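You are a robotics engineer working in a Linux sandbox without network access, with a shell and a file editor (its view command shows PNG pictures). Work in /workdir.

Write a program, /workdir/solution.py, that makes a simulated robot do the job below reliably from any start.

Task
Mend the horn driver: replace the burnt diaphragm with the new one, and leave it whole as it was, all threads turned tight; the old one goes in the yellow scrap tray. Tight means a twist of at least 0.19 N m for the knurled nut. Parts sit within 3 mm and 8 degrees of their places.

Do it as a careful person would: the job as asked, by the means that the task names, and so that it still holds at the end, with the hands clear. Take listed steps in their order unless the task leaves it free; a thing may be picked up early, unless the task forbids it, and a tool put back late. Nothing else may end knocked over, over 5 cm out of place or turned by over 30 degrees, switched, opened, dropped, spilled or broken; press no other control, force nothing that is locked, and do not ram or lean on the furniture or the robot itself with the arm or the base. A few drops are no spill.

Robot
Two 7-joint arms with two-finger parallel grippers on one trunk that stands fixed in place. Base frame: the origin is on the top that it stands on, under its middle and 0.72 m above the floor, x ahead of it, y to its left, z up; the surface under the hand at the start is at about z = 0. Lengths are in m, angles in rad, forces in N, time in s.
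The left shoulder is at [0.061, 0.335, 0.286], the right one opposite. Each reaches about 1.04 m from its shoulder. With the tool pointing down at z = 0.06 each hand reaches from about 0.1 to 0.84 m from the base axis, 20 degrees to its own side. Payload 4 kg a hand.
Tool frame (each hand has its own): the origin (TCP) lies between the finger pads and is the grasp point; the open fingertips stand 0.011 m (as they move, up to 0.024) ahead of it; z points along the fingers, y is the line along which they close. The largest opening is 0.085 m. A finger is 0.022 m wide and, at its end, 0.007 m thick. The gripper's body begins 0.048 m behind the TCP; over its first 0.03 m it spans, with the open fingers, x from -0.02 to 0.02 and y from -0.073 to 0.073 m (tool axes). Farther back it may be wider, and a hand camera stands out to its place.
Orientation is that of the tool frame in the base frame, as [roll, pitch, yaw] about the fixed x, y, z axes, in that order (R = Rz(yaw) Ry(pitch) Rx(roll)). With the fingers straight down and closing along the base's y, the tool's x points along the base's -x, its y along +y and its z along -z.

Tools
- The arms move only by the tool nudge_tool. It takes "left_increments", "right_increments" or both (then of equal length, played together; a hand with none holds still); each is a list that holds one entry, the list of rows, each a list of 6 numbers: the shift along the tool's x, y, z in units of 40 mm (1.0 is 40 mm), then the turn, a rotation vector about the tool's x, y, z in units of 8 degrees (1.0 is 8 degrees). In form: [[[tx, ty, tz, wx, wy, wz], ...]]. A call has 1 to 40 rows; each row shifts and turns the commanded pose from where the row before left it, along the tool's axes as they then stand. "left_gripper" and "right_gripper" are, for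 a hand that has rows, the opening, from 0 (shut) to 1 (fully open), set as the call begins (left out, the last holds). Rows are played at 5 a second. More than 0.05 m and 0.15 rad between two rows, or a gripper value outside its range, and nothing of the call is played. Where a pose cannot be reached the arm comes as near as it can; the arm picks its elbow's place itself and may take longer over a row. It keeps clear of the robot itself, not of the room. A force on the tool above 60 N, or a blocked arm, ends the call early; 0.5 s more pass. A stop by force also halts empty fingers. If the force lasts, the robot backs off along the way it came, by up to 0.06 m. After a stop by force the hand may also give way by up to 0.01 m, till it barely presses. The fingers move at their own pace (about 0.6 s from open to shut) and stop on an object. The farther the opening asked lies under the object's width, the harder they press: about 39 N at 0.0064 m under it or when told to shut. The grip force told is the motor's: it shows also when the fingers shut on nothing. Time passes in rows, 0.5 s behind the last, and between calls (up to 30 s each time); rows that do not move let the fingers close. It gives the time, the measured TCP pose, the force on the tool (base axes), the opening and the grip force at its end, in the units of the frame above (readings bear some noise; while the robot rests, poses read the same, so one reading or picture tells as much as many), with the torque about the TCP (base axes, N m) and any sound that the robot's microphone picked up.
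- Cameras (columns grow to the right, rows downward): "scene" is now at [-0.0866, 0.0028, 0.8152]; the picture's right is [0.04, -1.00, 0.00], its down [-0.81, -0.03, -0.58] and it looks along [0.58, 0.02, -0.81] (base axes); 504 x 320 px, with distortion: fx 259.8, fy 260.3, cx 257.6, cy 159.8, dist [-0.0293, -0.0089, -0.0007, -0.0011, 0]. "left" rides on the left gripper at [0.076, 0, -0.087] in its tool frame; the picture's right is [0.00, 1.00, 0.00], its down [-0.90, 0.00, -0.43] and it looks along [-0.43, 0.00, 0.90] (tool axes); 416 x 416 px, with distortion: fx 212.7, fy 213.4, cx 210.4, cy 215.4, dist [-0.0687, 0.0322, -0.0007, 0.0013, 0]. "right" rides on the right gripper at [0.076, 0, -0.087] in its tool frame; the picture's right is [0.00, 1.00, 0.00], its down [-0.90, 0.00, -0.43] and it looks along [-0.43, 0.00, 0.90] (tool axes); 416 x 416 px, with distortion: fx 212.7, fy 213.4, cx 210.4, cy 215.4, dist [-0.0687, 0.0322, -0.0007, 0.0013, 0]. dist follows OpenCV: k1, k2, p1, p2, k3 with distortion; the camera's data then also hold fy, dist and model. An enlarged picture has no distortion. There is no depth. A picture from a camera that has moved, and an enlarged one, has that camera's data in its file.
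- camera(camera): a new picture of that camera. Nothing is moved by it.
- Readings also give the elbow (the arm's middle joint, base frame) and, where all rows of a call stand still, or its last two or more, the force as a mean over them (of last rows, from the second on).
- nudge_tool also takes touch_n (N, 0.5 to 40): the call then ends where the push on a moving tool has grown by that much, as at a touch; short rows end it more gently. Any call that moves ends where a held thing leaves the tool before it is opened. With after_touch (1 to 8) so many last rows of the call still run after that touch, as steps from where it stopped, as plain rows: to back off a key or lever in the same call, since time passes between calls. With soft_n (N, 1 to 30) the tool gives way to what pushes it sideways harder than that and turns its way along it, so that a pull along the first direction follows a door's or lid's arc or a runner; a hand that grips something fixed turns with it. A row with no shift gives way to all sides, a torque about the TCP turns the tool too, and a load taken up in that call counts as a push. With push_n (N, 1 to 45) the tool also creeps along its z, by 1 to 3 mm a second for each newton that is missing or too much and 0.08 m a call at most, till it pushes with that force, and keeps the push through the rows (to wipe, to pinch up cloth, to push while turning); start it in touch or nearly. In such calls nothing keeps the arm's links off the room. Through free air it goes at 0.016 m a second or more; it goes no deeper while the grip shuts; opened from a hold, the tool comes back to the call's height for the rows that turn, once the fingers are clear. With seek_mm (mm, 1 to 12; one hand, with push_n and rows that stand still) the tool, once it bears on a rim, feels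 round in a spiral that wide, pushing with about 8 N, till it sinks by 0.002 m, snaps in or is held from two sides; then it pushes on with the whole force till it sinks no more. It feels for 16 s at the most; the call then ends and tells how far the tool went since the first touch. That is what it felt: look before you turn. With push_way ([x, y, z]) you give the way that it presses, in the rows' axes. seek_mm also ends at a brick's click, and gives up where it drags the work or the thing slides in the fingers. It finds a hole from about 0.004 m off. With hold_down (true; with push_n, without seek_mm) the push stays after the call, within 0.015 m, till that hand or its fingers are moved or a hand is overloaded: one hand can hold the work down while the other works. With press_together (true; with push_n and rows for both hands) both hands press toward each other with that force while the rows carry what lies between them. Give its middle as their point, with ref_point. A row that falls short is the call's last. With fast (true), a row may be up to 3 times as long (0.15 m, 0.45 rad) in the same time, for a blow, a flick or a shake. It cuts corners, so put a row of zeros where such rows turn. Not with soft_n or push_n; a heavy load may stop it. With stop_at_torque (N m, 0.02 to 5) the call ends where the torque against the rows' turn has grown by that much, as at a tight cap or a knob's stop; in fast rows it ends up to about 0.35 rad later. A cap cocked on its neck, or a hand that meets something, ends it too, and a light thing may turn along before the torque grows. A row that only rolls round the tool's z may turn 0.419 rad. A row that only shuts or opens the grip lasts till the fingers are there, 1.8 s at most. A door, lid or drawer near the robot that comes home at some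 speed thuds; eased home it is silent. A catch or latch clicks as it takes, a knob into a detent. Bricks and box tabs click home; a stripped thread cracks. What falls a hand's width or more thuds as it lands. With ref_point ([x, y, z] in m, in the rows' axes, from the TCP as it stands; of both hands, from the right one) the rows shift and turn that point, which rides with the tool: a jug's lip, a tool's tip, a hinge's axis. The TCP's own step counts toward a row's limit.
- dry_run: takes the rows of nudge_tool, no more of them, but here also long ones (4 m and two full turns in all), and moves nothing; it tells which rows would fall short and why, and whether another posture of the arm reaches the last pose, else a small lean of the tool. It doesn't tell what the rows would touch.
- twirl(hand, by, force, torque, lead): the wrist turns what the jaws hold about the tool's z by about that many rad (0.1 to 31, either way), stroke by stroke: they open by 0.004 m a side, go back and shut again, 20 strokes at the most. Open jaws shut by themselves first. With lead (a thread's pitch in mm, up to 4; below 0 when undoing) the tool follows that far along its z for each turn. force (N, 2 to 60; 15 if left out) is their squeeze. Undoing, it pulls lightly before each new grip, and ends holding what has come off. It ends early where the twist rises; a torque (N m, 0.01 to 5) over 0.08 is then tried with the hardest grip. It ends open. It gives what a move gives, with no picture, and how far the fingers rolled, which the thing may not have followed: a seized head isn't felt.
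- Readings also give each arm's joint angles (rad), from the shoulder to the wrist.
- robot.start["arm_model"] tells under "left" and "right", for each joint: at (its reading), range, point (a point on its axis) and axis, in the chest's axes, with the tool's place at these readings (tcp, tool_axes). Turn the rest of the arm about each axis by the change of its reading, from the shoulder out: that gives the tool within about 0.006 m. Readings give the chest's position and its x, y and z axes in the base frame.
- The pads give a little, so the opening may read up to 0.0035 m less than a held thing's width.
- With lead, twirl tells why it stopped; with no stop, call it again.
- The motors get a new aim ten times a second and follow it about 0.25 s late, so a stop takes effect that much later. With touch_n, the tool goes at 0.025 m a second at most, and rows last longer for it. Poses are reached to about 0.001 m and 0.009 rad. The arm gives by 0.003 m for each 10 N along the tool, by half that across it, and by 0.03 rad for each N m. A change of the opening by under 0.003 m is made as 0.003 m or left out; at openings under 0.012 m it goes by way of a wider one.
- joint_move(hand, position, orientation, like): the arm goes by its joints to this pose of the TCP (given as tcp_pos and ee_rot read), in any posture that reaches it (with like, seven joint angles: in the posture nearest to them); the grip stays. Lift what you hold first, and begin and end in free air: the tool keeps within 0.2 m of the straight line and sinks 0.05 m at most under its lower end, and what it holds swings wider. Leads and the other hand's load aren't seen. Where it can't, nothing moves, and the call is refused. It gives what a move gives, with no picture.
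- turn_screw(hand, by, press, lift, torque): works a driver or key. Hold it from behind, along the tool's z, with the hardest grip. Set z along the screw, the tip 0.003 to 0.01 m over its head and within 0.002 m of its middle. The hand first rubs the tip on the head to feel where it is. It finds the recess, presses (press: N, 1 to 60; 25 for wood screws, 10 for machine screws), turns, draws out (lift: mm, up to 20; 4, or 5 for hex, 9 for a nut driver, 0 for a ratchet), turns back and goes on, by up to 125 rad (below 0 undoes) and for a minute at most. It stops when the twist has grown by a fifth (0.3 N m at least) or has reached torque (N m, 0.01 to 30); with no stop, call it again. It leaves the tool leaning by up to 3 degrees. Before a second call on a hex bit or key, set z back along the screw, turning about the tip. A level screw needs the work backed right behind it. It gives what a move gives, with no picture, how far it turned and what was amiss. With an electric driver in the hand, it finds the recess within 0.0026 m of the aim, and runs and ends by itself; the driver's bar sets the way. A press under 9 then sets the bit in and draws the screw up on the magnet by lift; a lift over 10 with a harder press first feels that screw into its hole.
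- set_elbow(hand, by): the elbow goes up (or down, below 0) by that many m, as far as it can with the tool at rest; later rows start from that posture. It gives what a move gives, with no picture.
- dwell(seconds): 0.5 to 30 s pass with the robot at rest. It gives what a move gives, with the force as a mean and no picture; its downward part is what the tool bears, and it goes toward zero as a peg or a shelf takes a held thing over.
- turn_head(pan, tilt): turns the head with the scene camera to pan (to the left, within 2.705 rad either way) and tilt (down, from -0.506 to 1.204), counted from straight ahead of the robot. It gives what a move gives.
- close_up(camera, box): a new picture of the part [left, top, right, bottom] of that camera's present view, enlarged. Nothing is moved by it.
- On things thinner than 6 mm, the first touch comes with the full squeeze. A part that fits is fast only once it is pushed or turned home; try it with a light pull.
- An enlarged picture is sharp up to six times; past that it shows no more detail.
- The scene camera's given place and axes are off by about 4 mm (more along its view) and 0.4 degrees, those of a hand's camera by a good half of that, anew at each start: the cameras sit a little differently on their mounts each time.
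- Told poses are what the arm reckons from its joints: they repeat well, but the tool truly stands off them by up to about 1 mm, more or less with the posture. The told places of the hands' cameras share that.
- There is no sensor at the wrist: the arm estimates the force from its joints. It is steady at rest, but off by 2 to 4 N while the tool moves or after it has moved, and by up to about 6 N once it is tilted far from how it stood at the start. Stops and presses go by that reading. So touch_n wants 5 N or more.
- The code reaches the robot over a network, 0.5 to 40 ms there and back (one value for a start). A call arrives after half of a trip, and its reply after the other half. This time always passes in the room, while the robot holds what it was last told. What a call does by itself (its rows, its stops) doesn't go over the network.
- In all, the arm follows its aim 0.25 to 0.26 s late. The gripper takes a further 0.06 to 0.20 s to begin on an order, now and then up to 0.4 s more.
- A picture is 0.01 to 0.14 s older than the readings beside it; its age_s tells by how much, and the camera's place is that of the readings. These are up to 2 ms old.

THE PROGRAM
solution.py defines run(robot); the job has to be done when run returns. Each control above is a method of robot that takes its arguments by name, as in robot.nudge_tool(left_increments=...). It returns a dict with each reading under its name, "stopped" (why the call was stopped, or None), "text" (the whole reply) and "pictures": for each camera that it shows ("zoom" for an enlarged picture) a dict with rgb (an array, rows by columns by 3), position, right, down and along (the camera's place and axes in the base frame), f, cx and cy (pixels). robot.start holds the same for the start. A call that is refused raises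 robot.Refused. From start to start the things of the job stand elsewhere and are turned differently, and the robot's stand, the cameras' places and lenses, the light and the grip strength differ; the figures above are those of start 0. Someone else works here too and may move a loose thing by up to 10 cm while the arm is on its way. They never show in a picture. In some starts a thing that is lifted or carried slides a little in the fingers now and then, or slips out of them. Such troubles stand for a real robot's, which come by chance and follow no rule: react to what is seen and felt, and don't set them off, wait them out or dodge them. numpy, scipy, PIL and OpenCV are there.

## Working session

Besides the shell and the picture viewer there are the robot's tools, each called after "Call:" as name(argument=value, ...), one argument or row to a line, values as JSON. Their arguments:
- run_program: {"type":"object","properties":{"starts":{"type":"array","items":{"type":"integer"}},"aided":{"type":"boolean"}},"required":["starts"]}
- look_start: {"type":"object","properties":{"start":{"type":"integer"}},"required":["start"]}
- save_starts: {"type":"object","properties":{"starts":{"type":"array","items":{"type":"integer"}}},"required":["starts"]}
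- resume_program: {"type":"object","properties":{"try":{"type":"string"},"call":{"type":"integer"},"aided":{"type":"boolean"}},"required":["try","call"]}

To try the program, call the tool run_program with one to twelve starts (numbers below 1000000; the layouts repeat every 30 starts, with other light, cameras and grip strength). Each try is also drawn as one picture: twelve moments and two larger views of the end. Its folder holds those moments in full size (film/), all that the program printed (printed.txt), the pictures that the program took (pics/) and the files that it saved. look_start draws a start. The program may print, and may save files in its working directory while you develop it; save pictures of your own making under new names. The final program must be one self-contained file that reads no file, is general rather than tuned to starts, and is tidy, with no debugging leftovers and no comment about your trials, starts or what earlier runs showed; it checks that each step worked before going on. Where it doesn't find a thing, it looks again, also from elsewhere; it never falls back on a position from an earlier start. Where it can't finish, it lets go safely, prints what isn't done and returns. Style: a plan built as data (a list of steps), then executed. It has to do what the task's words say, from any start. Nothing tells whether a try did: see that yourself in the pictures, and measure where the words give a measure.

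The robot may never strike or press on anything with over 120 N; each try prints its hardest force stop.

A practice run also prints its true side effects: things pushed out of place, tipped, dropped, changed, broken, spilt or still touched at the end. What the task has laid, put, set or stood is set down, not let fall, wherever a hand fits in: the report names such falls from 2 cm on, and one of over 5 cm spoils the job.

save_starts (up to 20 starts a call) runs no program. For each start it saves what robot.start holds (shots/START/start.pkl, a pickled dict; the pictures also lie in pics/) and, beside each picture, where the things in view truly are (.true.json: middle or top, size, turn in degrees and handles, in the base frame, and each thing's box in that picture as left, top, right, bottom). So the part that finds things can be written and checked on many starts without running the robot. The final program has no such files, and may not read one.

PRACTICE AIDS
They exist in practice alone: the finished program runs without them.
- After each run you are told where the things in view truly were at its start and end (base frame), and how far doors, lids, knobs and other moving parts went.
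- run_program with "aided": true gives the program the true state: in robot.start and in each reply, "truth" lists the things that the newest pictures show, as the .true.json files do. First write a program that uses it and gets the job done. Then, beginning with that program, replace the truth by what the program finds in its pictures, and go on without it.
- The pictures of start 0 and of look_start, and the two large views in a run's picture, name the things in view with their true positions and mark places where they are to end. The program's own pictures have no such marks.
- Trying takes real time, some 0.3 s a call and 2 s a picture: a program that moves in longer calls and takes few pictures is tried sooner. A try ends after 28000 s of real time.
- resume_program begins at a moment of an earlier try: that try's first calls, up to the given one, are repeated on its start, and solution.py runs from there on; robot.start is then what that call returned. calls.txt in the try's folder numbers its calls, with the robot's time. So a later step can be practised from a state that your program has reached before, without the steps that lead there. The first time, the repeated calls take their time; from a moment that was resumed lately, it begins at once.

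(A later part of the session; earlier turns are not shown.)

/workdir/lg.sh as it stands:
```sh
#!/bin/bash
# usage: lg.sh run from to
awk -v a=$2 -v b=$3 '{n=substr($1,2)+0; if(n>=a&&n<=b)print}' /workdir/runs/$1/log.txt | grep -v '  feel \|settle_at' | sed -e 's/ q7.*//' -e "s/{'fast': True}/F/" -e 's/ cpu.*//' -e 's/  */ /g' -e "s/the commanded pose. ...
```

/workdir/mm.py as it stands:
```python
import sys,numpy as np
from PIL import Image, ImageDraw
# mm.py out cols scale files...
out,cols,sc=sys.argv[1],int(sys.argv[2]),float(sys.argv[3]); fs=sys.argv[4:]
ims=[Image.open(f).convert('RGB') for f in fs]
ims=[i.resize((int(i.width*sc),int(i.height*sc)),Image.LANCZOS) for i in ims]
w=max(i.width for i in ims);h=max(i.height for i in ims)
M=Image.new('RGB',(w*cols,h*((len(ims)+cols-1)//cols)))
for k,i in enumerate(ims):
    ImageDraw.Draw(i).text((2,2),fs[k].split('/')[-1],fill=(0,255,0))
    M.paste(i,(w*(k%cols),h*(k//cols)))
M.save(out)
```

Call:
run_program(
  starts=[0,1,3,6,7,8,13,14,16,24,25,28],
  aided=true,
)

```text
start 0: the program ran to its end; ended at 491 s after 316 calls; force stops 0; side effects: hd nut is still touched; picture: runs/017_start0/film.png
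truly, at the start (base frame, m): diaphragm middle [0.374, -0.027, 0.019], turned -13.0 degrees; fibre spacer middle [0.515, -0.07, 0.064], turned 0.0 degrees; driver cover middle [0.515, -0.07, 0.081], turned 0.0 degrees; knurled nut middle [0.472, -0.07, 0.083], turned 0.0 degrees; knurled nut middle [0.558, -0.07, 0.083], turned 0.0 degrees; burnt diaphragm middle [0.515, -0.07, 0.059], turned 0.0 degrees; yellow scrap tray top [0.64, 0.038, 0.016], turned 0.0 degrees; driver leaflet middle [0.521, 0.269, 0.133], turned -7.0 degrees; driver magnet middle [0.515, -0.07, 0.051], turned 0.0 degrees; driver job board middle [0.515, -0.04, 0.006], turned 0.0 degrees; scrap tray middle [0.64, 0.038, 0.024], turned 0.0 degrees; teal t-shirt middle [0.138, 0.162, 0.026], its own corners (two of the hem, then the upper outer ends) [[0.19, 0.268, 0.002], [0.095, 0.174, 0.002], [0.126, 0.171, 0.006], [0.227, 0.206, 0.001]], the middle of its top edge [0.123, 0.096, 0.004], 22% lying open
truly, at the end (base frame, m): diaphragm middle [0.515, -0.071, 0.059], turned 0.0 degrees; fibre spacer middle [0.516, -0.071, 0.064], turned 0.0 degrees; driver cover middle [0.516, -0.07, 0.082], turned 0.0 degrees; knurled nut middle [0.354, 0.047, 0.019], turned 64.0 degrees; knurled nut middle [0.715, -0.12, 0.019], turned 94.0 degrees; burnt diaphragm middle [0.64, 0.038, 0.023], turned 0.0 degrees; yellow scrap tray top [0.64, 0.038, 0.016], turned 0.0 degrees; scrap tray middle [0.64, 0.038, 0.024], turned 0.0 degrees; driver magnet middle [0.515, -0.071, 0.051], turned 0.0 degrees; driver job board middle [0.515, -0.04, 0.006], turned 0.0 degrees; yellow duster middle [0.911, 0.101, 0.017], its own corners [[1.005, 0.102, 0.001], [0.9, 0.087, 0.001], [0.815, 0.167, 0.001], [0.992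, 0.166, 0.001]], 30% lying open; driver leaflet middle [0.521, 0.269, 0.133], turned -7.0 degrees
screw_on far nut: the far nut is not in the fingers
screw_on far nut: the hand did not get where it was sent
screw_on far nut: the hand did not get where it was sent
screw_on far nut: the hand did not get where it was sent
screw_on far nut: the far nut is not in the fingers
FAILED screw_on ['far nut']

start 1: the program ran to its end; ended at 826 s after 491 calls; force stops 0; side effects: none; picture: runs/017_start1/film.png
truly, at the start (base frame, m): diaphragm middle [0.427, 0.106, 0.016], turned 176.0 degrees; fibre spacer middle [0.515, -0.07, 0.064], turned 0.0 degrees; driver cover middle [0.515, -0.07, 0.081], turned 0.0 degrees; knurled nut middle [0.472, -0.07, 0.083], turned 0.0 degrees; knurled nut middle [0.558, -0.07, 0.083], turned 0.0 degrees; burnt diaphragm middle [0.515, -0.07, 0.059], turned 0.0 degrees; yellow scrap tray top [0.64, 0.038, 0.016], turned 0.0 degrees; driver magnet middle [0.515, -0.07, 0.051], turned 0.0 degrees; driver leaflet middle [0.536, 0.269, 0.133], turned 2.0 degrees; driver job board middle [0.515, -0.04, 0.006], turned 0.0 degrees; teal t-shirt middle [0.138, 0.162, 0.026], its own corners (two of the hem, then the upper outer ends) [[0.19, 0.268, 0.002], [0.095, 0.174, 0.002], [0.126, 0.171, 0.006], [0.227, 0.206, 0.001]], the middle of its top edge [0.123, 0.096, 0.004], 22% lying open; scrap tray middle [0.64, 0.038, 0.024], turned 0.0 degrees
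truly, at the end (base frame, m): diaphragm middle [0.515, -0.071, 0.059], turned -180.0 degrees; fibre spacer middle [0.514, -0.071, 0.064], turned 0.0 degrees; driver cover middle [0.514, -0.07, 0.081], turned 0.0 degrees; knurled nut middle [0.472, -0.071, 0.083], turned -20.0 degrees; knurled nut middle [0.558, -0.071, 0.083], turned 12.0 degrees; burnt diaphragm middle [0.643, 0.04, 0.023], turned 0.0 degrees; yellow scrap tray top [0.64, 0.039, 0.016], turned 0.0 degrees; driver magnet middle [0.515, -0.071, 0.051], turned 0.0 degrees; driver job board middle [0.515, -0.04, 0.006], turned 0.0 degrees; scrap tray middle [0.64, 0.039, 0.024], turned 0.0 degrees; driver leaflet middle [0.536, 0.269, 0.133], turned 2.0 degrees
finished; real 1703

start 3: the program ran to its end; ended at 838 s after 506 calls; force stops 0; side effects: none; picture: runs/017_start3/film.png
truly, at the start (base frame, m): diaphragm middle [0.46, 0.069, 0.019], turned 64.0 degrees; fibre spacer middle [0.515, -0.07, 0.064], turned 0.0 degrees; driver cover middle [0.515, -0.07, 0.081], turned 0.0 degrees; knurled nut middle [0.472, -0.07, 0.083], turned 0.0 degrees; knurled nut middle [0.558, -0.07, 0.083], turned 0.0 degrees; burnt diaphragm middle [0.515, -0.07, 0.059], turned 0.0 degrees; yellow scrap tray top [0.64, 0.038, 0.016], turned 0.0 degrees; driver leaflet middle [0.505, 0.268, 0.133], turned -5.0 degrees; driver magnet middle [0.515, -0.07, 0.051], turned 0.0 degrees; driver job board middle [0.515, -0.04, 0.006], turned 0.0 degrees; teal t-shirt middle [0.138, 0.162, 0.026], its own corners (two of the hem, then the upper outer ends) [[0.19, 0.268, 0.002], [0.095, 0.174, 0.002], [0.126, 0.171, 0.006], [0.227, 0.206, 0.001]], the middle of its top edge [0.123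, 0.096, 0.004], 22% lying open
truly, at the end (base frame, m): diaphragm middle [0.514, -0.071, 0.059], turned 180.0 degrees; fibre spacer middle [0.513, -0.07, 0.064], turned -1.0 degrees; driver cover middle [0.513, -0.07, 0.081], turned -1.0 degrees; knurled nut middle [0.471, -0.07, 0.083], turned 11.0 degrees; knurled nut middle [0.557, -0.071, 0.083], turned 10.0 degrees; burnt diaphragm middle [0.641, 0.039, 0.023], turned 0.0 degrees; yellow scrap tray top [0.64, 0.038, 0.016], turned 0.0 degrees; driver magnet middle [0.514, -0.07, 0.051], turned -1.0 degrees; driver job board middle [0.515, -0.04, 0.006], turned 0.0 degrees; scrap tray middle [0.64, 0.038, 0.024], turned 0.0 degrees; driver leaflet middle [0.505, 0.268, 0.133], turned -5.0 degrees
put_on cover: the cover is not in the fingers
finished; real 1733

start 6: the program ran to its end; ended at 808 s after 498 calls; force stops 0; side effects: none; picture: runs/017_start6/film.png
truly, at the start (base frame, m): diaphragm middle [0.398, -0.119, 0.019], turned 92.0 degrees; fibre spacer middle [0.515, -0.07, 0.064], turned 0.0 degrees; driver cover middle [0.515, -0.07, 0.081], turned 0.0 degrees; knurled nut middle [0.472, -0.07, 0.083], turned 0.0 degrees; knurled nut middle [0.558, -0.07, 0.083], turned 0.0 degrees; burnt diaphragm middle [0.515, -0.07, 0.059], turned 0.0 degrees; yellow scrap tray top [0.64, 0.038, 0.016], turned 0.0 degrees; driver leaflet middle [0.545, 0.277, 0.133], turned 1.0 degrees; driver magnet middle [0.515, -0.07, 0.051], turned 0.0 degrees; driver job board middle [0.515, -0.04, 0.006], turned 0.0 degrees; scrap tray middle [0.64, 0.038, 0.024], turned 0.0 degrees; teal t-shirt middle [0.138, 0.163, 0.026], its own corners (two of the hem, then the upper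 outer ends) [[0.19, 0.269, 0.002], [0.095, 0.174, 0.002], [0.126, 0.171, 0.006], [0.227, 0.206, 0.001]], the middle of its top edge [0.123, 0.096, 0.004], 22% lying open
truly, at the end (base frame, m): diaphragm middle [0.516, -0.071, 0.059], turned 0.0 degrees; fibre spacer middle [0.514, -0.07, 0.064], turned 0.0 degrees; driver cover middle [0.515, -0.07, 0.081], turned 0.0 degrees; knurled nut middle [0.472, -0.07, 0.083], turned 9.0 degrees; knurled nut middle [0.558, -0.071, 0.083], turned 10.0 degrees; burnt diaphragm middle [0.642, 0.038, 0.023], turned 0.0 degrees; yellow scrap tray top [0.64, 0.038, 0.016], turned 0.0 degrees; driver magnet middle [0.515, -0.07, 0.051], turned 0.0 degrees; driver job board middle [0.515, -0.04, 0.006], turned 0.0 degrees; scrap tray middle [0.64, 0.038, 0.024], turned 0.0 degrees; driver leaflet middle [0.545, 0.277, 0.133], turned 1.0 degrees
finished; real 1636

start 7: the program ran to its end; ended at 816 s after 511 calls; force stops 0; side effects: none; picture: runs/017_start7/film.png
truly, at the start (base frame, m): diaphragm middle [0.344, 0.068, 0.019], turned 174.0 degrees; fibre spacer middle [0.515, -0.07, 0.064], turned 0.0 degrees; driver cover middle [0.515, -0.07, 0.081], turned 0.0 degrees; knurled nut middle [0.472, -0.07, 0.083], turned 0.0 degrees; knurled nut middle [0.558, -0.07, 0.083], turned 0.0 degrees; burnt diaphragm middle [0.515, -0.07, 0.059], turned 0.0 degrees; yellow scrap tray top [0.64, 0.038, 0.016], turned 0.0 degrees; driver leaflet middle [0.56, 0.264, 0.133], turned -1.0 degrees; driver magnet middle [0.515, -0.07, 0.051], turned 0.0 degrees; driver job board middle [0.515, -0.04, 0.006], turned 0.0 degrees; scrap tray middle [0.64, 0.038, 0.024], turned 0.0 degrees; teal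 t-shirt middle [0.138, 0.162, 0.026], its own corners (two of the hem, then the upper outer ends) [[0.19, 0.268, 0.002], [0.095, 0.174, 0.002], [0.126, 0.171, 0.006], [0.227, 0.206, 0.001]], the middle of its top edge [0.123, 0.096, 0.004], 22% lying open
truly, at the end (base frame, m): diaphragm middle [0.515, -0.071, 0.059], turned 179.0 degrees; fibre spacer middle [0.514, -0.071, 0.064], turned -1.0 degrees; driver cover middle [0.514, -0.071, 0.081], turned -1.0 degrees; knurled nut middle [0.472, -0.071, 0.083], turned 11.0 degrees; knurled nut middle [0.558, -0.071, 0.083], turned 15.0 degrees; burnt diaphragm middle [0.641, 0.04, 0.023], turned 0.0 degrees; yellow scrap tray top [0.64, 0.038, 0.016], turned 0.0 degrees; driver magnet middle [0.515, -0.071, 0.051], turned 0.0 degrees; driver job board middle [0.515, -0.041, 0.006], turned 0.0 degrees; scrap tray middle [0.64, 0.038, 0.024], turned 0.0 degrees; driver leaflet middle [0.56, 0.264, 0.133], turned -1.0 degrees
finished; real 1737

start 8: the program ran to its end; ended at 835 s after 514 calls; force stops 0; side effects: none; picture: runs/017_start8/film.png
truly, at the start (base frame, m): diaphragm middle [0.482, 0.056, 0.019], turned 156.0 degrees; fibre spacer middle [0.515, -0.07, 0.064], turned 0.0 degrees; driver cover middle [0.515, -0.07, 0.081], turned 0.0 degrees; knurled nut middle [0.472, -0.07, 0.083], turned 0.0 degrees; knurled nut middle [0.558, -0.07, 0.083], turned 0.0 degrees; burnt diaphragm middle [0.515, -0.07, 0.059], turned 0.0 degrees; yellow scrap tray top [0.64, 0.038, 0.016], turned 0.0 degrees; driver leaflet middle [0.518, 0.272, 0.133], turned 5.0 degrees; driver magnet middle [0.515, -0.07, 0.051], turned 0.0 degrees; driver job board middle [0.515, -0.04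, 0.006], turned 0.0 degrees; scrap tray middle [0.64, 0.038, 0.024], turned 0.0 degrees; teal t-shirt middle [0.138, 0.162, 0.026], its own corners (two of the hem, then the upper outer ends) [[0.19, 0.268, 0.002], [0.095, 0.174, 0.002], [0.126, 0.171, 0.006], [0.227, 0.206, 0.001]], the middle of its top edge [0.123, 0.096, 0.004], 22% lying open
truly, at the end (base frame, m): diaphragm middle [0.514, -0.069, 0.059], turned 179.0 degrees; fibre spacer middle [0.514, -0.069, 0.064], turned -1.0 degrees; driver cover middle [0.513, -0.069, 0.081], turned 0.0 degrees; knurled nut middle [0.471, -0.069, 0.083], turned 12.0 degrees; knurled nut middle [0.557, -0.07, 0.083], turned 17.0 degrees; burnt diaphragm middle [0.641, 0.039, 0.023], turned 0.0 degrees; yellow scrap tray top [0.64, 0.038, 0.016], turned 0.0 degrees; driver magnet middle [0.514, -0.07, 0.051], turned 0.0 degrees; driver job board middle [0.515, -0.04, 0.006], turned 0.0 degrees; scrap tray middle [0.64, 0.038, 0.024], turned 0.0 degrees; driver leaflet middle [0.518, 0.272, 0.133], turned 5.0 degrees
finished; real 1811

start 13: the program ran to its end; ended at 804 s after 496 calls; force stops 0; side effects: none; picture: runs/017_start13/film.png
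truly, at the start (base frame, m): diaphragm middle [0.265, 0.168, 0.019], turned -122.0 degrees; fibre spacer middle [0.23, -0.015, 0.064], turned -90.0 degrees; driver cover middle [0.23, -0.015, 0.081], turned -90.0 degrees; knurled nut middle [0.23, 0.028, 0.083], turned -90.0 degrees; knurled nut middle [0.23, -0.058, 0.083], turned -90.0 degrees; burnt diaphragm middle [0.23, -0.015, 0.059], turned -90.0 degrees; yellow scrap tray top [0.338, -0.14, 0.016], turned -90.0 degrees; driver leaflet middle [0.557, -0.051, 0.133], turned -93.0 degrees; scrap tray middle [0.338, -0.14, 0.024], turned -90.0 degrees; driver magnet middle [0.23, -0.015, 0.051], turned -90.0 degrees; driver job board middle [0.26, -0.015, 0.006], turned -90.0 degrees; yellow duster middle [0.401, -0.411, 0.017], its own corners [[0.402, -0.505, 0.001], [0.387, -0.399, 0.001], [0.468, -0.315, 0.001], [0.467, -0.492, 0.001]], 30% lying open; teal t-shirt middle [0.462, 0.362, 0.026], its own corners (two of the hem, then the upper outer ends) [[0.568, 0.31, 0.002], [0.474, 0.405, 0.002], [0.471, 0.374, 0.006], [0.506, 0.273, 0.001]], the middle of its top edge [0.396, 0.377, 0.004], 22% lying open
truly, at the end (base frame, m): diaphragm middle [0.23, -0.016, 0.059], turned -91.0 degrees; fibre spacer middle [0.23, -0.015, 0.064], turned -91.0 degrees; driver cover middle [0.229, -0.016, 0.081], turned -89.0 degrees; knurled nut middle [0.23, 0.027, 0.083], turned -135.0 degrees; knurled nut middle [0.229, -0.059, 0.083], turned -99.0 degrees; burnt diaphragm middle [0.338, -0.144, 0.023], turned -90.0 degrees; yellow scrap tray top [0.338, -0.14, 0.016], turned -90.0 degrees; driver magnet middle [0.229, -0.016, 0.051], turned -90.0 degrees; driver job board middle [0.26, -0.015, 0.006],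 turned -90.0 degrees; scrap tray middle [0.338, -0.14, 0.024], turned -90.0 degrees; driver leaflet middle [0.557, -0.051, 0.133], turned -93.0 degrees; teal t-shirt middle [0.462, 0.362, 0.026], its own corners (two of the hem, then the upper outer ends) [[0.568, 0.31, 0.002], [0.474, 0.405, 0.002], [0.471, 0.374, 0.006], [0.506, 0.273, 0.001]], the middle of its top edge [0.396, 0.377, 0.004], 22% lying open
lay_aside spacer: something lies where the spacer was to go
finished; real 1622

start 14: the program ran to its end; ended at 827 s after 498 calls; force stops 0; side effects: none; picture: runs/017_start14/film.png
truly, at the start (base frame, m): diaphragm middle [0.474, 0.102, 0.017], turned 15.0 degrees; fibre spacer middle [0.515, -0.07, 0.064], turned 0.0 degrees; driver cover middle [0.515, -0.07, 0.081], turned 0.0 degrees; knurled nut middle [0.472, -0.07, 0.083], turned 0.0 degrees; knurled nut middle [0.558, -0.07, 0.083], turned 0.0 degrees; burnt diaphragm middle [0.515, -0.07, 0.059], turned 0.0 degrees; yellow scrap tray top [0.64, 0.038, 0.016], turned 0.0 degrees; driver magnet middle [0.515, -0.07, 0.051], turned 0.0 degrees; driver job board middle [0.515, -0.04, 0.006], turned 0.0 degrees; driver leaflet middle [0.539, 0.281, 0.133], turned 1.0 degrees; teal t-shirt middle [0.138, 0.162, 0.026], its own corners (two of the hem, then the upper outer ends) [[0.19, 0.268, 0.002], [0.095, 0.174, 0.002], [0.126, 0.171, 0.006], [0.227, 0.206, 0.001]], the middle of its top edge [0.123, 0.096, 0.004], 22% lying open
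truly, at the end (base frame, m): diaphragm middle [0.515, -0.07, 0.059], turned 179.0 degrees; fibre spacer middle [0.515, -0.07, 0.064], turned 0.0 degrees; driver cover middle [0.514, -0.07, 0.081], turned 0.0 degrees; knurled nut middle [0.472, -0.07, 0.083], turned 20.0 degrees; knurled nut middle [0.558, -0.07, 0.083], turned 24.0 degrees; burnt diaphragm middle [0.64, 0.038, 0.023], turned 0.0 degrees; yellow scrap tray top [0.64, 0.038, 0.016], turned 0.0 degrees; driver magnet middle [0.515, -0.07, 0.051], turned 0.0 degrees; driver job board middle [0.515, -0.04, 0.006], turned 0.0 degrees; scrap tray middle [0.64, 0.038, 0.024], turned 0.0 degrees; driver leaflet middle [0.539, 0.281, 0.133], turned 1.0 degrees
finished; real 1704

start 16: the program ran to its end; ended at 806 s after 498 calls; force stops 0; side effects: none; picture: runs/017_start16/film.png
truly, at the start (base frame, m): diaphragm middle [0.487, 0.073, 0.019], turned -36.0 degrees; fibre spacer middle [0.515, -0.07, 0.064], turned 0.0 degrees; driver cover middle [0.515, -0.07, 0.081], turned 0.0 degrees; knurled nut middle [0.472, -0.07, 0.083], turned 0.0 degrees; knurled nut middle [0.558, -0.07, 0.083], turned 0.0 degrees; burnt diaphragm middle [0.515, -0.07, 0.059], turned 0.0 degrees; yellow scrap tray top [0.64, 0.038, 0.016], turned 0.0 degrees; driver leaflet middle [0.511, 0.283, 0.133], turned 3.0 degrees; driver magnet middle [0.515, -0.07, 0.051], turned 0.0 degrees; driver job board middle [0.515, -0.04, 0.006], turned 0.0 degrees; scrap tray middle [0.64, 0.038, 0.024], turned 0.0 degrees; teal t-shirt middle [0.138, 0.163, 0.026], its own corners (two of the hem, then the upper outer ends) [[0.19, 0.269, 0.002], [0.095, 0.174, 0.002], [0.126, 0.171, 0.006],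 [0.227, 0.206, 0.001]], the middle of its top edge [0.123, 0.096, 0.004], 22% lying open
truly, at the end (base frame, m): diaphragm middle [0.516, -0.07, 0.059], turned 0.0 degrees; fibre spacer middle [0.516, -0.07, 0.064], turned 0.0 degrees; driver cover middle [0.515, -0.07, 0.081], turned 0.0 degrees; knurled nut middle [0.472, -0.07, 0.083], turned -12.0 degrees; knurled nut middle [0.558, -0.071, 0.083], turned 11.0 degrees; burnt diaphragm middle [0.643, 0.038, 0.023], turned 0.0 degrees; yellow scrap tray top [0.64, 0.038, 0.016], turned 0.0 degrees; driver magnet middle [0.515, -0.07, 0.051], turned 0.0 degrees; driver job board middle [0.515, -0.04, 0.006], turned 0.0 degrees; scrap tray middle [0.64, 0.038, 0.024], turned 0.0 degrees; driver leaflet middle [0.511, 0.283, 0.133], turned 3.0 degrees
lay_aside cover: something lies where the cover was to go
lay_aside cover: the cover is not in the fingers
finished; real 1708

start 24: the program ran to its end; ended at 805 s after 491 calls; force stops 0; side effects: none; picture: runs/017_start24/film.png
truly, at the start (base frame, m): diaphragm middle [0.414, 0.126, 0.016], turned 169.0 degrees; fibre spacer middle [0.23, -0.015, 0.064], turned -90.0 degrees; driver cover middle [0.23, -0.015, 0.081], turned -90.0 degrees; knurled nut middle [0.23, 0.028, 0.083], turned -90.0 degrees; knurled nut middle [0.23, -0.058, 0.083], turned -90.0 degrees; burnt diaphragm middle [0.23, -0.015, 0.059], turned -90.0 degrees; yellow scrap tray top [0.338, -0.14, 0.016], turned -90.0 degrees; teal t-shirt middle [0.462, 0.362, 0.026], its own corners (two of the hem, then the upper outer ends) [[0.568, 0.31, 0.002], [0.474, 0.405, 0.002], [0.471, 0.374, 0.006], [0.506, 0.273, 0.001]], the middle of its top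 edge [0.396, 0.377, 0.004], 22% lying open; scrap tray middle [0.338, -0.14, 0.024], turned -90.0 degrees; driver leaflet middle [0.591, -0.011, 0.133], turned -90.0 degrees; yellow duster middle [0.401, -0.411, 0.017], its own corners [[0.402, -0.505, 0.001], [0.387, -0.399, 0.001], [0.468, -0.315, 0.001], [0.467, -0.492, 0.001]], 30% lying open; driver magnet middle [0.23, -0.015, 0.051], turned -90.0 degrees; driver job board middle [0.26, -0.015, 0.006], turned -90.0 degrees
truly, at the end (base frame, m): diaphragm middle [0.23, -0.015, 0.059], turned 90.0 degrees; fibre spacer middle [0.23, -0.015, 0.064], turned -90.0 degrees; driver cover middle [0.231, -0.016, 0.081], turned -90.0 degrees; knurled nut middle [0.23, 0.028, 0.083], turned -96.0 degrees; knurled nut middle [0.23, -0.058, 0.083], turned -100.0 degrees; burnt diaphragm middle [0.339, -0.141, 0.023], turned -90.0 degrees; yellow scrap tray top [0.338, -0.14, 0.016], turned -90.0 degrees; driver magnet middle [0.23, -0.015, 0.051], turned -90.0 degrees; driver job board middle [0.26, -0.015, 0.006], turned -90.0 degrees; scrap tray middle [0.338, -0.14, 0.024], turned -90.0 degrees; driver leaflet middle [0.591, -0.011, 0.133], turned -90.0 degrees; teal t-shirt middle [0.462, 0.362, 0.026], its own corners (two of the hem, then the upper outer ends) [[0.568, 0.31, 0.002], [0.474, 0.405, 0.002], [0.471, 0.374, 0.006], [0.506, 0.273, 0.001]], the middle of its top edge [0.396, 0.377, 0.004], 22% lying open
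screw_on far nut: the far nut is not in the fingers
finished; real 1627

start 25: the program ran to its end; ended at 417 s after 251 calls; force stops 0; side effects: hd board is still touched; picture: runs/017_start25/film.png
truly, at the start (base frame, m): diaphragm middle [0.422, 0.095, 0.013], turned -84.0 degrees; fibre spacer middle [0.23, -0.015, 0.064], turned -90.0 degrees; driver cover middle [0.23, -0.015, 0.081], turned -90.0 degrees; knurled nut middle [0.23, 0.028, 0.083], turned -90.0 degrees; knurled nut middle [0.23, -0.058, 0.083], turned -90.0 degrees; burnt diaphragm middle [0.23, -0.015, 0.059], turned -90.0 degrees; yellow scrap tray top [0.338, -0.14, 0.016], turned -90.0 degrees; driver leaflet middle [0.582, -0.028, 0.133], turned -90.0 degrees; teal t-shirt middle [0.462, 0.362, 0.026], its own corners (two of the hem, then the upper outer ends) [[0.568, 0.31, 0.002], [0.474, 0.405, 0.002], [0.471, 0.374, 0.006], [0.506, 0.273, 0.001]], the middle of its top edge [0.396, 0.377, 0.004], 22% lying open; yellow duster middle [0.401, -0.411, 0.017], its own corners [[0.402, -0.505, 0.001], [0.387, -0.399, 0.001], [0.468, -0.315, 0.001], [0.467, -0.492, 0.001]], 30% lying open; scrap tray middle [0.338, -0.14, 0.024], turned -90.0 degrees; driver magnet middle [0.23, -0.015, 0.051], turned -90.0 degrees; driver job board middle [0.26, -0.015, 0.006], turned -90.0 degrees
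truly, at the end (base frame, m): diaphragm middle [0.424, 0.095, 0.007], turned -83.0 degrees; fibre spacer middle [0.323, 0.078, 0.016], turned -135.0 degrees; driver cover middle [0.203, 0.139, 0.026], turned -180.0 degrees; knurled nut middle [0.294, 0.149, 0.019], turned 160.0 degrees; knurled nut middle [0.344, 0.15, 0.019], turned 95.0 degrees; burnt diaphragm middle [0.339, -0.142, 0.023], turned -90.0 degrees; yellow scrap tray top [0.338, -0.14, 0.016], turned -90.0 degrees; driver job board middle [0.26, -0.015, 0.006], turned -90.0 degrees; driver leaflet middle [0.582, -0.028, 0.133], turned -90.0 degrees; driver magnet middle [0.23, -0.016, 0.051], turned -90.0 degrees; scrap tray middle [0.338, -0.14, 0.024], turned -90.0 degrees; teal t-shirt middle [0.462, 0.362, 0.026], its own corners (two of the hem, then the upper outer ends) [[0.568, 0.31, 0.002], [0.474, 0.405, 0.002], [0.471, 0.374, 0.006], [0.506, 0.273, 0.001]], the middle of its top edge [0.396, 0.377, 0.004], 22% lying open
put_on new diaphragm: the fingers met something on the way to the new diaphragm
put_on new diaphragm: the fingers met something on the way to the new diaphragm
put_on new diaphragm: the fingers met something on the way to the new diaphragm
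put_on new diaphragm: the fingers met something on the way to the new diaphragm
put_on new diaphragm: the fingers met something on the way to the new diaphragm
FAILED put_on ['new diaphragm']

start 28: the program ran to its end; ended at 811 s after 496 calls; force stops 0; side effects: none; picture: runs/017_start28/film.png
truly, at the start (base frame, m): diaphragm middle [0.487, 0.065, 0.019], turned -81.0 degrees; fibre spacer middle [0.515, -0.07, 0.064], turned 0.0 degrees; driver cover middle [0.515, -0.07, 0.081], turned 0.0 degrees; knurled nut middle [0.472, -0.07, 0.083], turned 0.0 degrees; knurled nut middle [0.558, -0.07, 0.083], turned 0.0 degrees; burnt diaphragm middle [0.515, -0.07, 0.059], turned 0.0 degrees; yellow scrap tray top [0.64, 0.038, 0.016], turned 0.0 degrees; driver leaflet middle [0.506, 0.256, 0.133], turned 0.0 degrees; driver magnet middle [0.515, -0.07, 0.051], turned 0.0 degrees; driver job board middle [0.515, -0.04, 0.006], turned 0.0 degrees; scrap tray middle [0.64, 0.038, 0.024], turned 0.0 degrees; teal t-shirt middle [0.138, 0.163, 0.026], its own corners (two of the hem, then the upper outer ends) [[0.19, 0.269, 0.002], [0.095, 0.174, 0.002], [0.126, 0.171, 0.006], [0.227, 0.206, 0.001]], the middle of its top edge [0.123, 0.096, 0.004], 22% lying open
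truly, at the end (base frame, m): diaphragm middle [0.515, -0.07, 0.059], turned 0.0 degrees; fibre spacer middle [0.514, -0.07, 0.064], turned -1.0 degrees; driver cover middle [0.515, -0.07, 0.081], turned -1.0 degrees; knurled nut middle [0.472, -0.07, 0.083], turned 15.0 degrees; knurled nut middle [0.558, -0.071, 0.083], turned 13.0 degrees; burnt diaphragm middle [0.641, 0.038, 0.023], turned 0.0 degrees; yellow scrap tray top [0.64, 0.038, 0.016], turned 0.0 degrees; driver magnet middle [0.515, -0.07, 0.051], turned 0.0 degrees; driver job board middle [0.515, -0.04, 0.006], turned 0.0 degrees; scrap tray middle [0.64, 0.038, 0.024], turned 0.0 degrees; driver leaflet middle [0.506, 0.256, 0.133], turned 0.0 degrees
finished; real 1627
```

```bash
cd /workdir; sed -i "s/-e 's\/ q7.\*\/\/'/-e 's\/ F[0-9.]* .*q7.*\/\/'/" lg.sh; n=$(grep "STEP screw_on" runs/017_start0/log.txt | head -1 | cut -d' ' -f1 | tr -d '#'); ./lg.sh 017_start0 $n 316 210; grep -n "free_spot" runs/017_start0/log.txt
```

```text
#291 453s studs (515.2 -70.6 89.6 y-0.0 t0.0,-0.0) 1.0 1.0
#291 453s measure COVER (515.2 -70.6 75.6 y-0.0 t0.0,-0.0) -> (515.9 -70.0 76.1 y0.1 t-0.2,-0.4) [0.82] [([0.516, -0.07], [0.068, 0.095], 0.0, 0)]
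#291 453s STATE 10 call 291
#291 453s STEP screw_on ['far nut'] real 867
#292 456s play 10 85.0 F True (672.8 -147.8 109.2 y86.0 t0.1,0.1) gap84.8 [-1.2 2.5 1.9] [-0.44 -0.18 0.02]
#293 456s measure NUT (674.4 -122.3 26.4 y26.2 t0.0,-0.5) -> (674.2 -122.7 26.8 y26.2 t0.0,-0.5) [0.99] [([0.354, 0.047], [0.012, 0.026], 64.0, 0), ([0.674, -0.123], [0.012, 0.026], 93.0, 0)]
#294 458s play 5 35.9 F True (674.3 -123.1 71.8 y86.0 t0.1,0.1) gap36.5 [-0.8 0.1 0.6] [-0.12 0.04 -0.07]
#295 460s play 9 None {'touch_n': 7.0} True (674.3 -122.9 39.3 y86.0 t0.1,0.1) gap36.5 [-0.3 1.6 1.2] [-0.38 -0.05 0. ]
#296 462s play 1 17.9 True (674.3 -122.9 39.6 y86.0 t0.1,0.1) gap25.6 [-0.5 1.7 1.5] [-0.39 -0.09 0.01]
#297 464s ! ['stopped in row 6 (right hand): the held thing left the tool; 
#297 464s play 7 None False (673.9 -123.3 113.7 y86.5 t0.2,0.1) gap18.4 [-1.1 1.4 0.5] [-0.22 -0.08 -0.09]
#297 464s PRINT screw_on far nut: the far nut is not in the fingers
#298 465s play 3 23.4 True (674.2 -123.1 144.1 y86.5 t0.2,0.2) gap23.7 [0.3 0.7 -0.6] [-0.21 -0.21 -0.01]
#299 467s play 4 85.0 F True (672.2 -148.2 107.9 y86.6 t0.1,0.1) gap84.8 [0.3 1.1 0.5] [0. 0.05 0.1 ]
#300 467s measure NUT (674.0 -123.1 25.6 y26.7 t0.0,0.0) -> None [] [([0.354, 0.047], [0.012, 0.026], 64.0, 0), ([0.711, -0.12], [0.012, 0.026], 95.0, 180)]
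#301 470s play 11 85.0 F True (515.8 -71.0 330.2 y89.9 t0.1,-0.0) gap84.8 [-1.5 0. 2. ] [-0.15 -0.16 0.03]
#303 470s measure NUT (708.7 -118.7 25.6 y-0.0 t0.0,-0.0) -> (709.6 -119.4 24.2 y-0.6 t0.4,-0.3) [0.57, 0.56, 0.25, 0.53, 0.54, 0.3, 0.6] [([0.354, 0.047], [0.012, 0.026], 64.0, 0), ([0.711, -0.12], [0.012, 0.0
#304 473s play 12 85.0 F True (709.0 -144.7 106.5 y89.4 t-0.3,-0.1) gap84.8 [0.4 0.6 0.9] [-0.29 -0.04 -0.08]
#305 473s measure NUT (709.6 -119.4 24.2 y-0.6 t0.4,-0.3) -> (711.6 -119.1 28.4 y0.8 t6.6,3.7) [0.2, 0.66, 0.09, 0.66, 0.33] [([0.354, 0.047], [0.012, 0.026], 64.0, 0), ([0.711, -0.12], [0.012, 0.026], 95.0, 18
#306 476s play 7 35.9 F True (713.9 -121.1 135.0 y115.3 t-5.3,-2.6) gap36.5 [-0.1 -0.4 0.6] [-0.01 -0.04 0.1 ]
#306 476s PRINT screw_on far nut: the hand did not get where it was sent
#307 477s play 3 41.5 True (712.6 -122.3 148.8 y115.3 t-4.9,-2.6) gap41.6 [0. 1.5 0.1] [-0.28 -0.08 -0.13]
#308 480s play 7 85.0 F True (708.9 -146.4 126.6 y88.3 t0.8,-0.0) gap84.8 [0.5 0.1 2. ] [-0.2 0.06 0.08]
#308 480s PRINT screw_on far nut: the hand did not get where it was sent
#309 481s play 4 89.8 True (709.1 -146.0 158.2 y88.3 t0.9,-0.0) gap84.8 [-0.7 1.5 -0.2] [-0.24 -0.1 -0.02]
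#310 482s play 4 85.0 F True (710.9 -145.0 117.9 y89.8 t0.4,-0.0) gap84.8 [-0.9 1.2 0.6] [-0.36 -0.07 0.04]
#310 482s PRINT screw_on far nut: the hand did not get where it was sent
#311 484s play 3 89.8 True (710.7 -145.1 147.9 y89.9 t0.4,-0.0) gap84.8 [-0.1 1.2 -0.6] [-0.24 0.04 -0.24]
#312 485s play 3 85.0 F True (710.9 -144.7 113.9 y90.3 t0.3,0.0) gap84.8 [0.5 0.2 1.1] [-0.23 0.02 -0.05]
#313 485s measure NUT (711.6 -119.1 28.4 y0.8 t6.6,3.7) -> (711.2 -118.5 30.6 y13.1 t-12.9,6.5) [0.62, 0.3, 0.47, 0.61, 0.74] [([0.354, 0.047], [0.012, 0.026], 64.0, 0), ([0.711, -0.12], [0.012, 0.026], 95.0, 1
#314 487s play 6 35.9 F True (702.1 -113.3 76.5 y101.3 t11.8,-5.9) gap36.5 [1. 1. 2.6] [0.01 0.03 0.02]
#315 490s play 9 None {'touch_n': 7.0} True (708.3 -117.7 44.4 y101.3 t11.7,-5.8) gap36.5 [0.4 0.9 2.4] [0.01 0.03 0.02]
#316 491s play 1 17.9 True (708.4 -117.6 44.5 y101.3 t11.7,-5.8) gap21.1 [0.7 0.2 2.9] [0.14 0.04 0.05]
#316 491s PRINT screw_on far nut: the far nut is not in the fingers
#316 491s PRINT FAILED screw_on ['far nut']
32:#30 30s   free_spot near nut -> (355.2 48.2 25.6 y-0.1 t0.0,-0.0) 
124:#113 173s   free_spot far nut -> (674.7 -122.5 25.6 y-0.1 t0.0,-0.0) 
216:#196 319s   free_spot cover -> (385.2 -122.6 19.6 y0.1 t0.0,-0.0) 
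239:#210 339s   free_spot spacer -> (435.3 47.2 19.6 y-0.0 t0.0,-0.0) 
```

```bash
cd /workdir; n=$(grep "STEP put_on" runs/017_start25/log.txt | head -1 | cut -d' ' -f1 | tr -d '#'); ./lg.sh 017_start25 $n $((n+12)) 210
```

```text
#227 375s STATE 7 call 227
#227 375s STEP put_on ['new diaphragm'] real 737
#228 378s play 13 85.0 F True (423.5 72.8 92.4 y95.6 t0.0,0.0) gap85.3 [0.1 0.1 0. ] [-0.13 -0.01 0.06]
#229 378s measure NEW (420.8 98.1 10.9 y95.7 t12.9,0.1) -> (424.5 95.9 8.9 y96.6 t-0.0,-0.6) [0.98] [([0.424, 0.095], [0.0, 0.015], -83.0, 0)]
#230 381s play 7 61.6 F True (424.3 96.5 52.8 y96.6 t-0.0,-0.0) gap61.2 [1. -0.8 0.5] [0.03 0.04 0.14]
#231 383s ! ['stopped in row 8 (right hand): the force on the tool changed by as much as was asked; 
#231 383s play 8 None {'touch_n': 7.0} False (424.7 95.0 30.7 y96.6 t-0.2,-0.0) gap61.6 [0. 0.6 1.5] [-0.26 0.1 0.06]
#231 383s PRINT put_on new diaphragm: the fingers met something on the way to the new diaphragm
#232 384s play 4 66.6 True (424.3 96.2 61.1 y96.6 t-0.2,-0.0) gap66.4 [1.8 -0.4 -1.3] [0.04 0.16 0.02]
#233 387s play 8 85.0 F True (427.4 70.4 90.9 y96.7 t-0.2,-0.0) gap85.3 [0.2 -1.2 -1. ] [0.08 0. 0.07]
#234 387s measure NEW (424.5 95.9 8.9 y96.6 t-0.0,-0.6) -> (424.6 95.9 9.2 y96.5 t-0.3,-0.6) [0.99] [([0.424, 0.095], [0.0, 0.015], -83.0, 0)]
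#235 389s play 7 61.6 F True (424.8 95.9 53.0 y96.5 t0.1,-0.2) gap61.2 [-0.1 -0.6 -1.5] [0.08 -0.07 -0.02]
#236 392s ! ['stopped in row 8 (right hand): the force on the tool changed by as much as was asked; 
#236 392s play 8 None {'touch_n': 7.0} False (424.6 95.5 31.0 y96.6 t-0.1,-0.2) gap61.6 [-0.6 -2.3 0.2] [0.23 -0.07 0.08]
#236 392s PRINT put_on new diaphragm: the fingers met something on the way to the new diaphragm
#237 393s play 3 66.6 True (424.6 96.2 61.1 y96.6 t0.1,-0.1) gap66.4 [-0.7 -1. -2. ] [0.07 -0.17 0.2 ]
#238 395s play 8 85.0 F True (427.5 70.9 91.4 y96.6 t0.1,-0.1) gap85.3 [0.6 -0.6 -0.1] [0.07 -0.07 0.03]
#239 395s measure NEW (424.6 95.9 9.2 y96.5 t-0.3,-0.6) -> (424.4 95.8 8.8 y96.6 t-0.2,-0.6) [0.98] [([0.424, 0.095], [0.0, 0.015], -83.0, 0)]
```

```bash
cd /workdir; a=$(ls runs/017_start0/pics/*_zoom.png | tail -3); b=$(ls runs/017_start25/pics/*_zoom.png | tail -1); c=$(ls runs/017_start25/pics/*_right.png | tail -1); python3 mm.py /tmp/m.png 3 1 $a $b $c runs/017_start25/pics/000_scene.png;  for r in 13 16; do n=$(grep "something lies" runs/017_start$r/log.txt | head -1 | cut -d' ' -f1 | tr -d '#'); ./lg.sh 017_start$r $((n-2)) $((n+4)) 190; done
```

```text
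#211 343s play 10 None True (174.2 125.8 63.6 y89.9 t-0.1,-0.3) gap51.9 [-0.1 0.4 1. ] [-0.05 -0.03 0.02]
#212 343s measure SPACER (174.0 125.9 50.1 y89.8 t0.1,-0.1) -> (173.8 126.0 50.1 y89.8 t-0.1,-0.1) [0.88] [([0.174, 0.125], [0.041, 0.05], -90.0, 0)]
#212 343s look_in_hand -> None (0.3 -0.3 13.5 y0.1 t-0.4,-0.2)
#213 345s ! ['stopped in row 9 (right hand): the force on the tool changed by as much as was asked; 
#213 345s play 13 None {'touch_n': 7.0} False (173.9 127.1 47.7 y89.9 t-0.1,-0.3) gap51.9 [-0.1 0.8 2.2] [-0.03 0.07 -0.05]
#213 345s PRINT lay_aside spacer: something lies where the spacer was to go
#213 345s free_spot spacer -> (343.9 -13.9 20.1 y-135.1 t0.0,0.0) 
#214 349s play 14 None True (342.9 -14.5 64.9 y45.0 t-0.3,-0.5) gap51.9 [-1.4 1.1 -0.3] [-0.03 -0.19 0.04]
#215 349s measure SPACER (342.8 -14.2 51.4 y44.9 t-0.0,0.3) -> (342.7 -14.3 51.7 y44.8 t-3.7,-3.4) [0.83] [([0.343, -0.015], [0.038, 0.056], -135.0, 5)]
#215 349s look_in_hand -> None (0.2 -0.3 13.2 y0.2 t-5.6,-0.1)
#216 352s ! ['stopped in row 13 (right hand): the force on the tool changed by as much as was asked; 
#216 352s play 13 None {'touch_n': 7.0} False (345.3 -13.4 34.2 y45.4 t-3.6,-3.6) gap51.9 [-1.4 1.3 1. ] [-0.19 -0.16 0.06]
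#217 353s play 1 56.6 True (344.2 -13.2 34.1 y45.4 t-3.5,-3.6) gap56.7 [-0.6 1.2 0.8] [-0.15 -0.15 0.09]
#204 336s play 17 None True (357.2 -93.2 62.6 y90.4 t-0.0,-0.1) gap51.7 [-0.5 0.1 -0.7] [-0.17 -0.12 0.01]
#205 336s measure COVER (357.2 -93.1 49.4 y90.2 t0.2,-0.1) -> (357.6 -92.7 49.7 y90.2 t0.5,-0.4) [0.73] [([0.357, -0.093], [0.041, 0.069], 90.0, 0)]
#205 336s look_in_hand -> None (0.5 0.4 12.9 y0.3 t-0.5,0.4)
#206 338s ! ['stopped in row 8 (right hand): the force on the tool changed by as much as was asked; 
#206 338s play 13 None {'touch_n': 7.0} False (358.1 -93.3 45.0 y90.4 t-0.0,-0.1) gap48.0 [-0.4 -0.1 1. ] [-0.08 0.16 0.15]
#206 338s PRINT lay_aside cover: something lies where the cover was to go
#206 338s free_spot cover -> (657.7 -102.2 19.4 y45.1 t0.0,0.0) 
#207 340s ! ['stopped in row 4 (right hand): the held thing left the tool; 
#207 340s play 16 None False (373.4 -94.1 134.9 y88.0 t0.3,-0.4) gap43.1 [-1.7 -0.7 0.8] [0.02 0.09 0.09]
#207 340s PRINT lay_aside cover: the cover is not in the fingers
#208 341s play 3 48.1 True (373.8 -94.2 165.3 y87.9 t0.4,-0.4) gap48.0 [-0.9 -0.7 -0.4] [0.11 -0.01 -0.01]
#209 343s play 5 85.0 F True (372.6 -118.8 101.5 y88.0 t0.1,-0.0) gap85.1 [-0.7 -1.4 1.1] [0.17 0.01 0.05]
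#210 343s measure COVER (373.9 -93.7 19.4 y87.8 t0.0,0.0) -> (359.3 -93.8 20.7 y88.6 t-0.1,-0.9) [0.95] [([0.359, -0.094], [0.012, 0.039], 89.0, 0)]
#210 343s STATE 5 call 210
#210 343s STEP lay_aside ['spacer'] real 757
#210 343s free_spot spacer -> (657.7 -102.2 19.4 y45.1 t0.0,0.0) 
```

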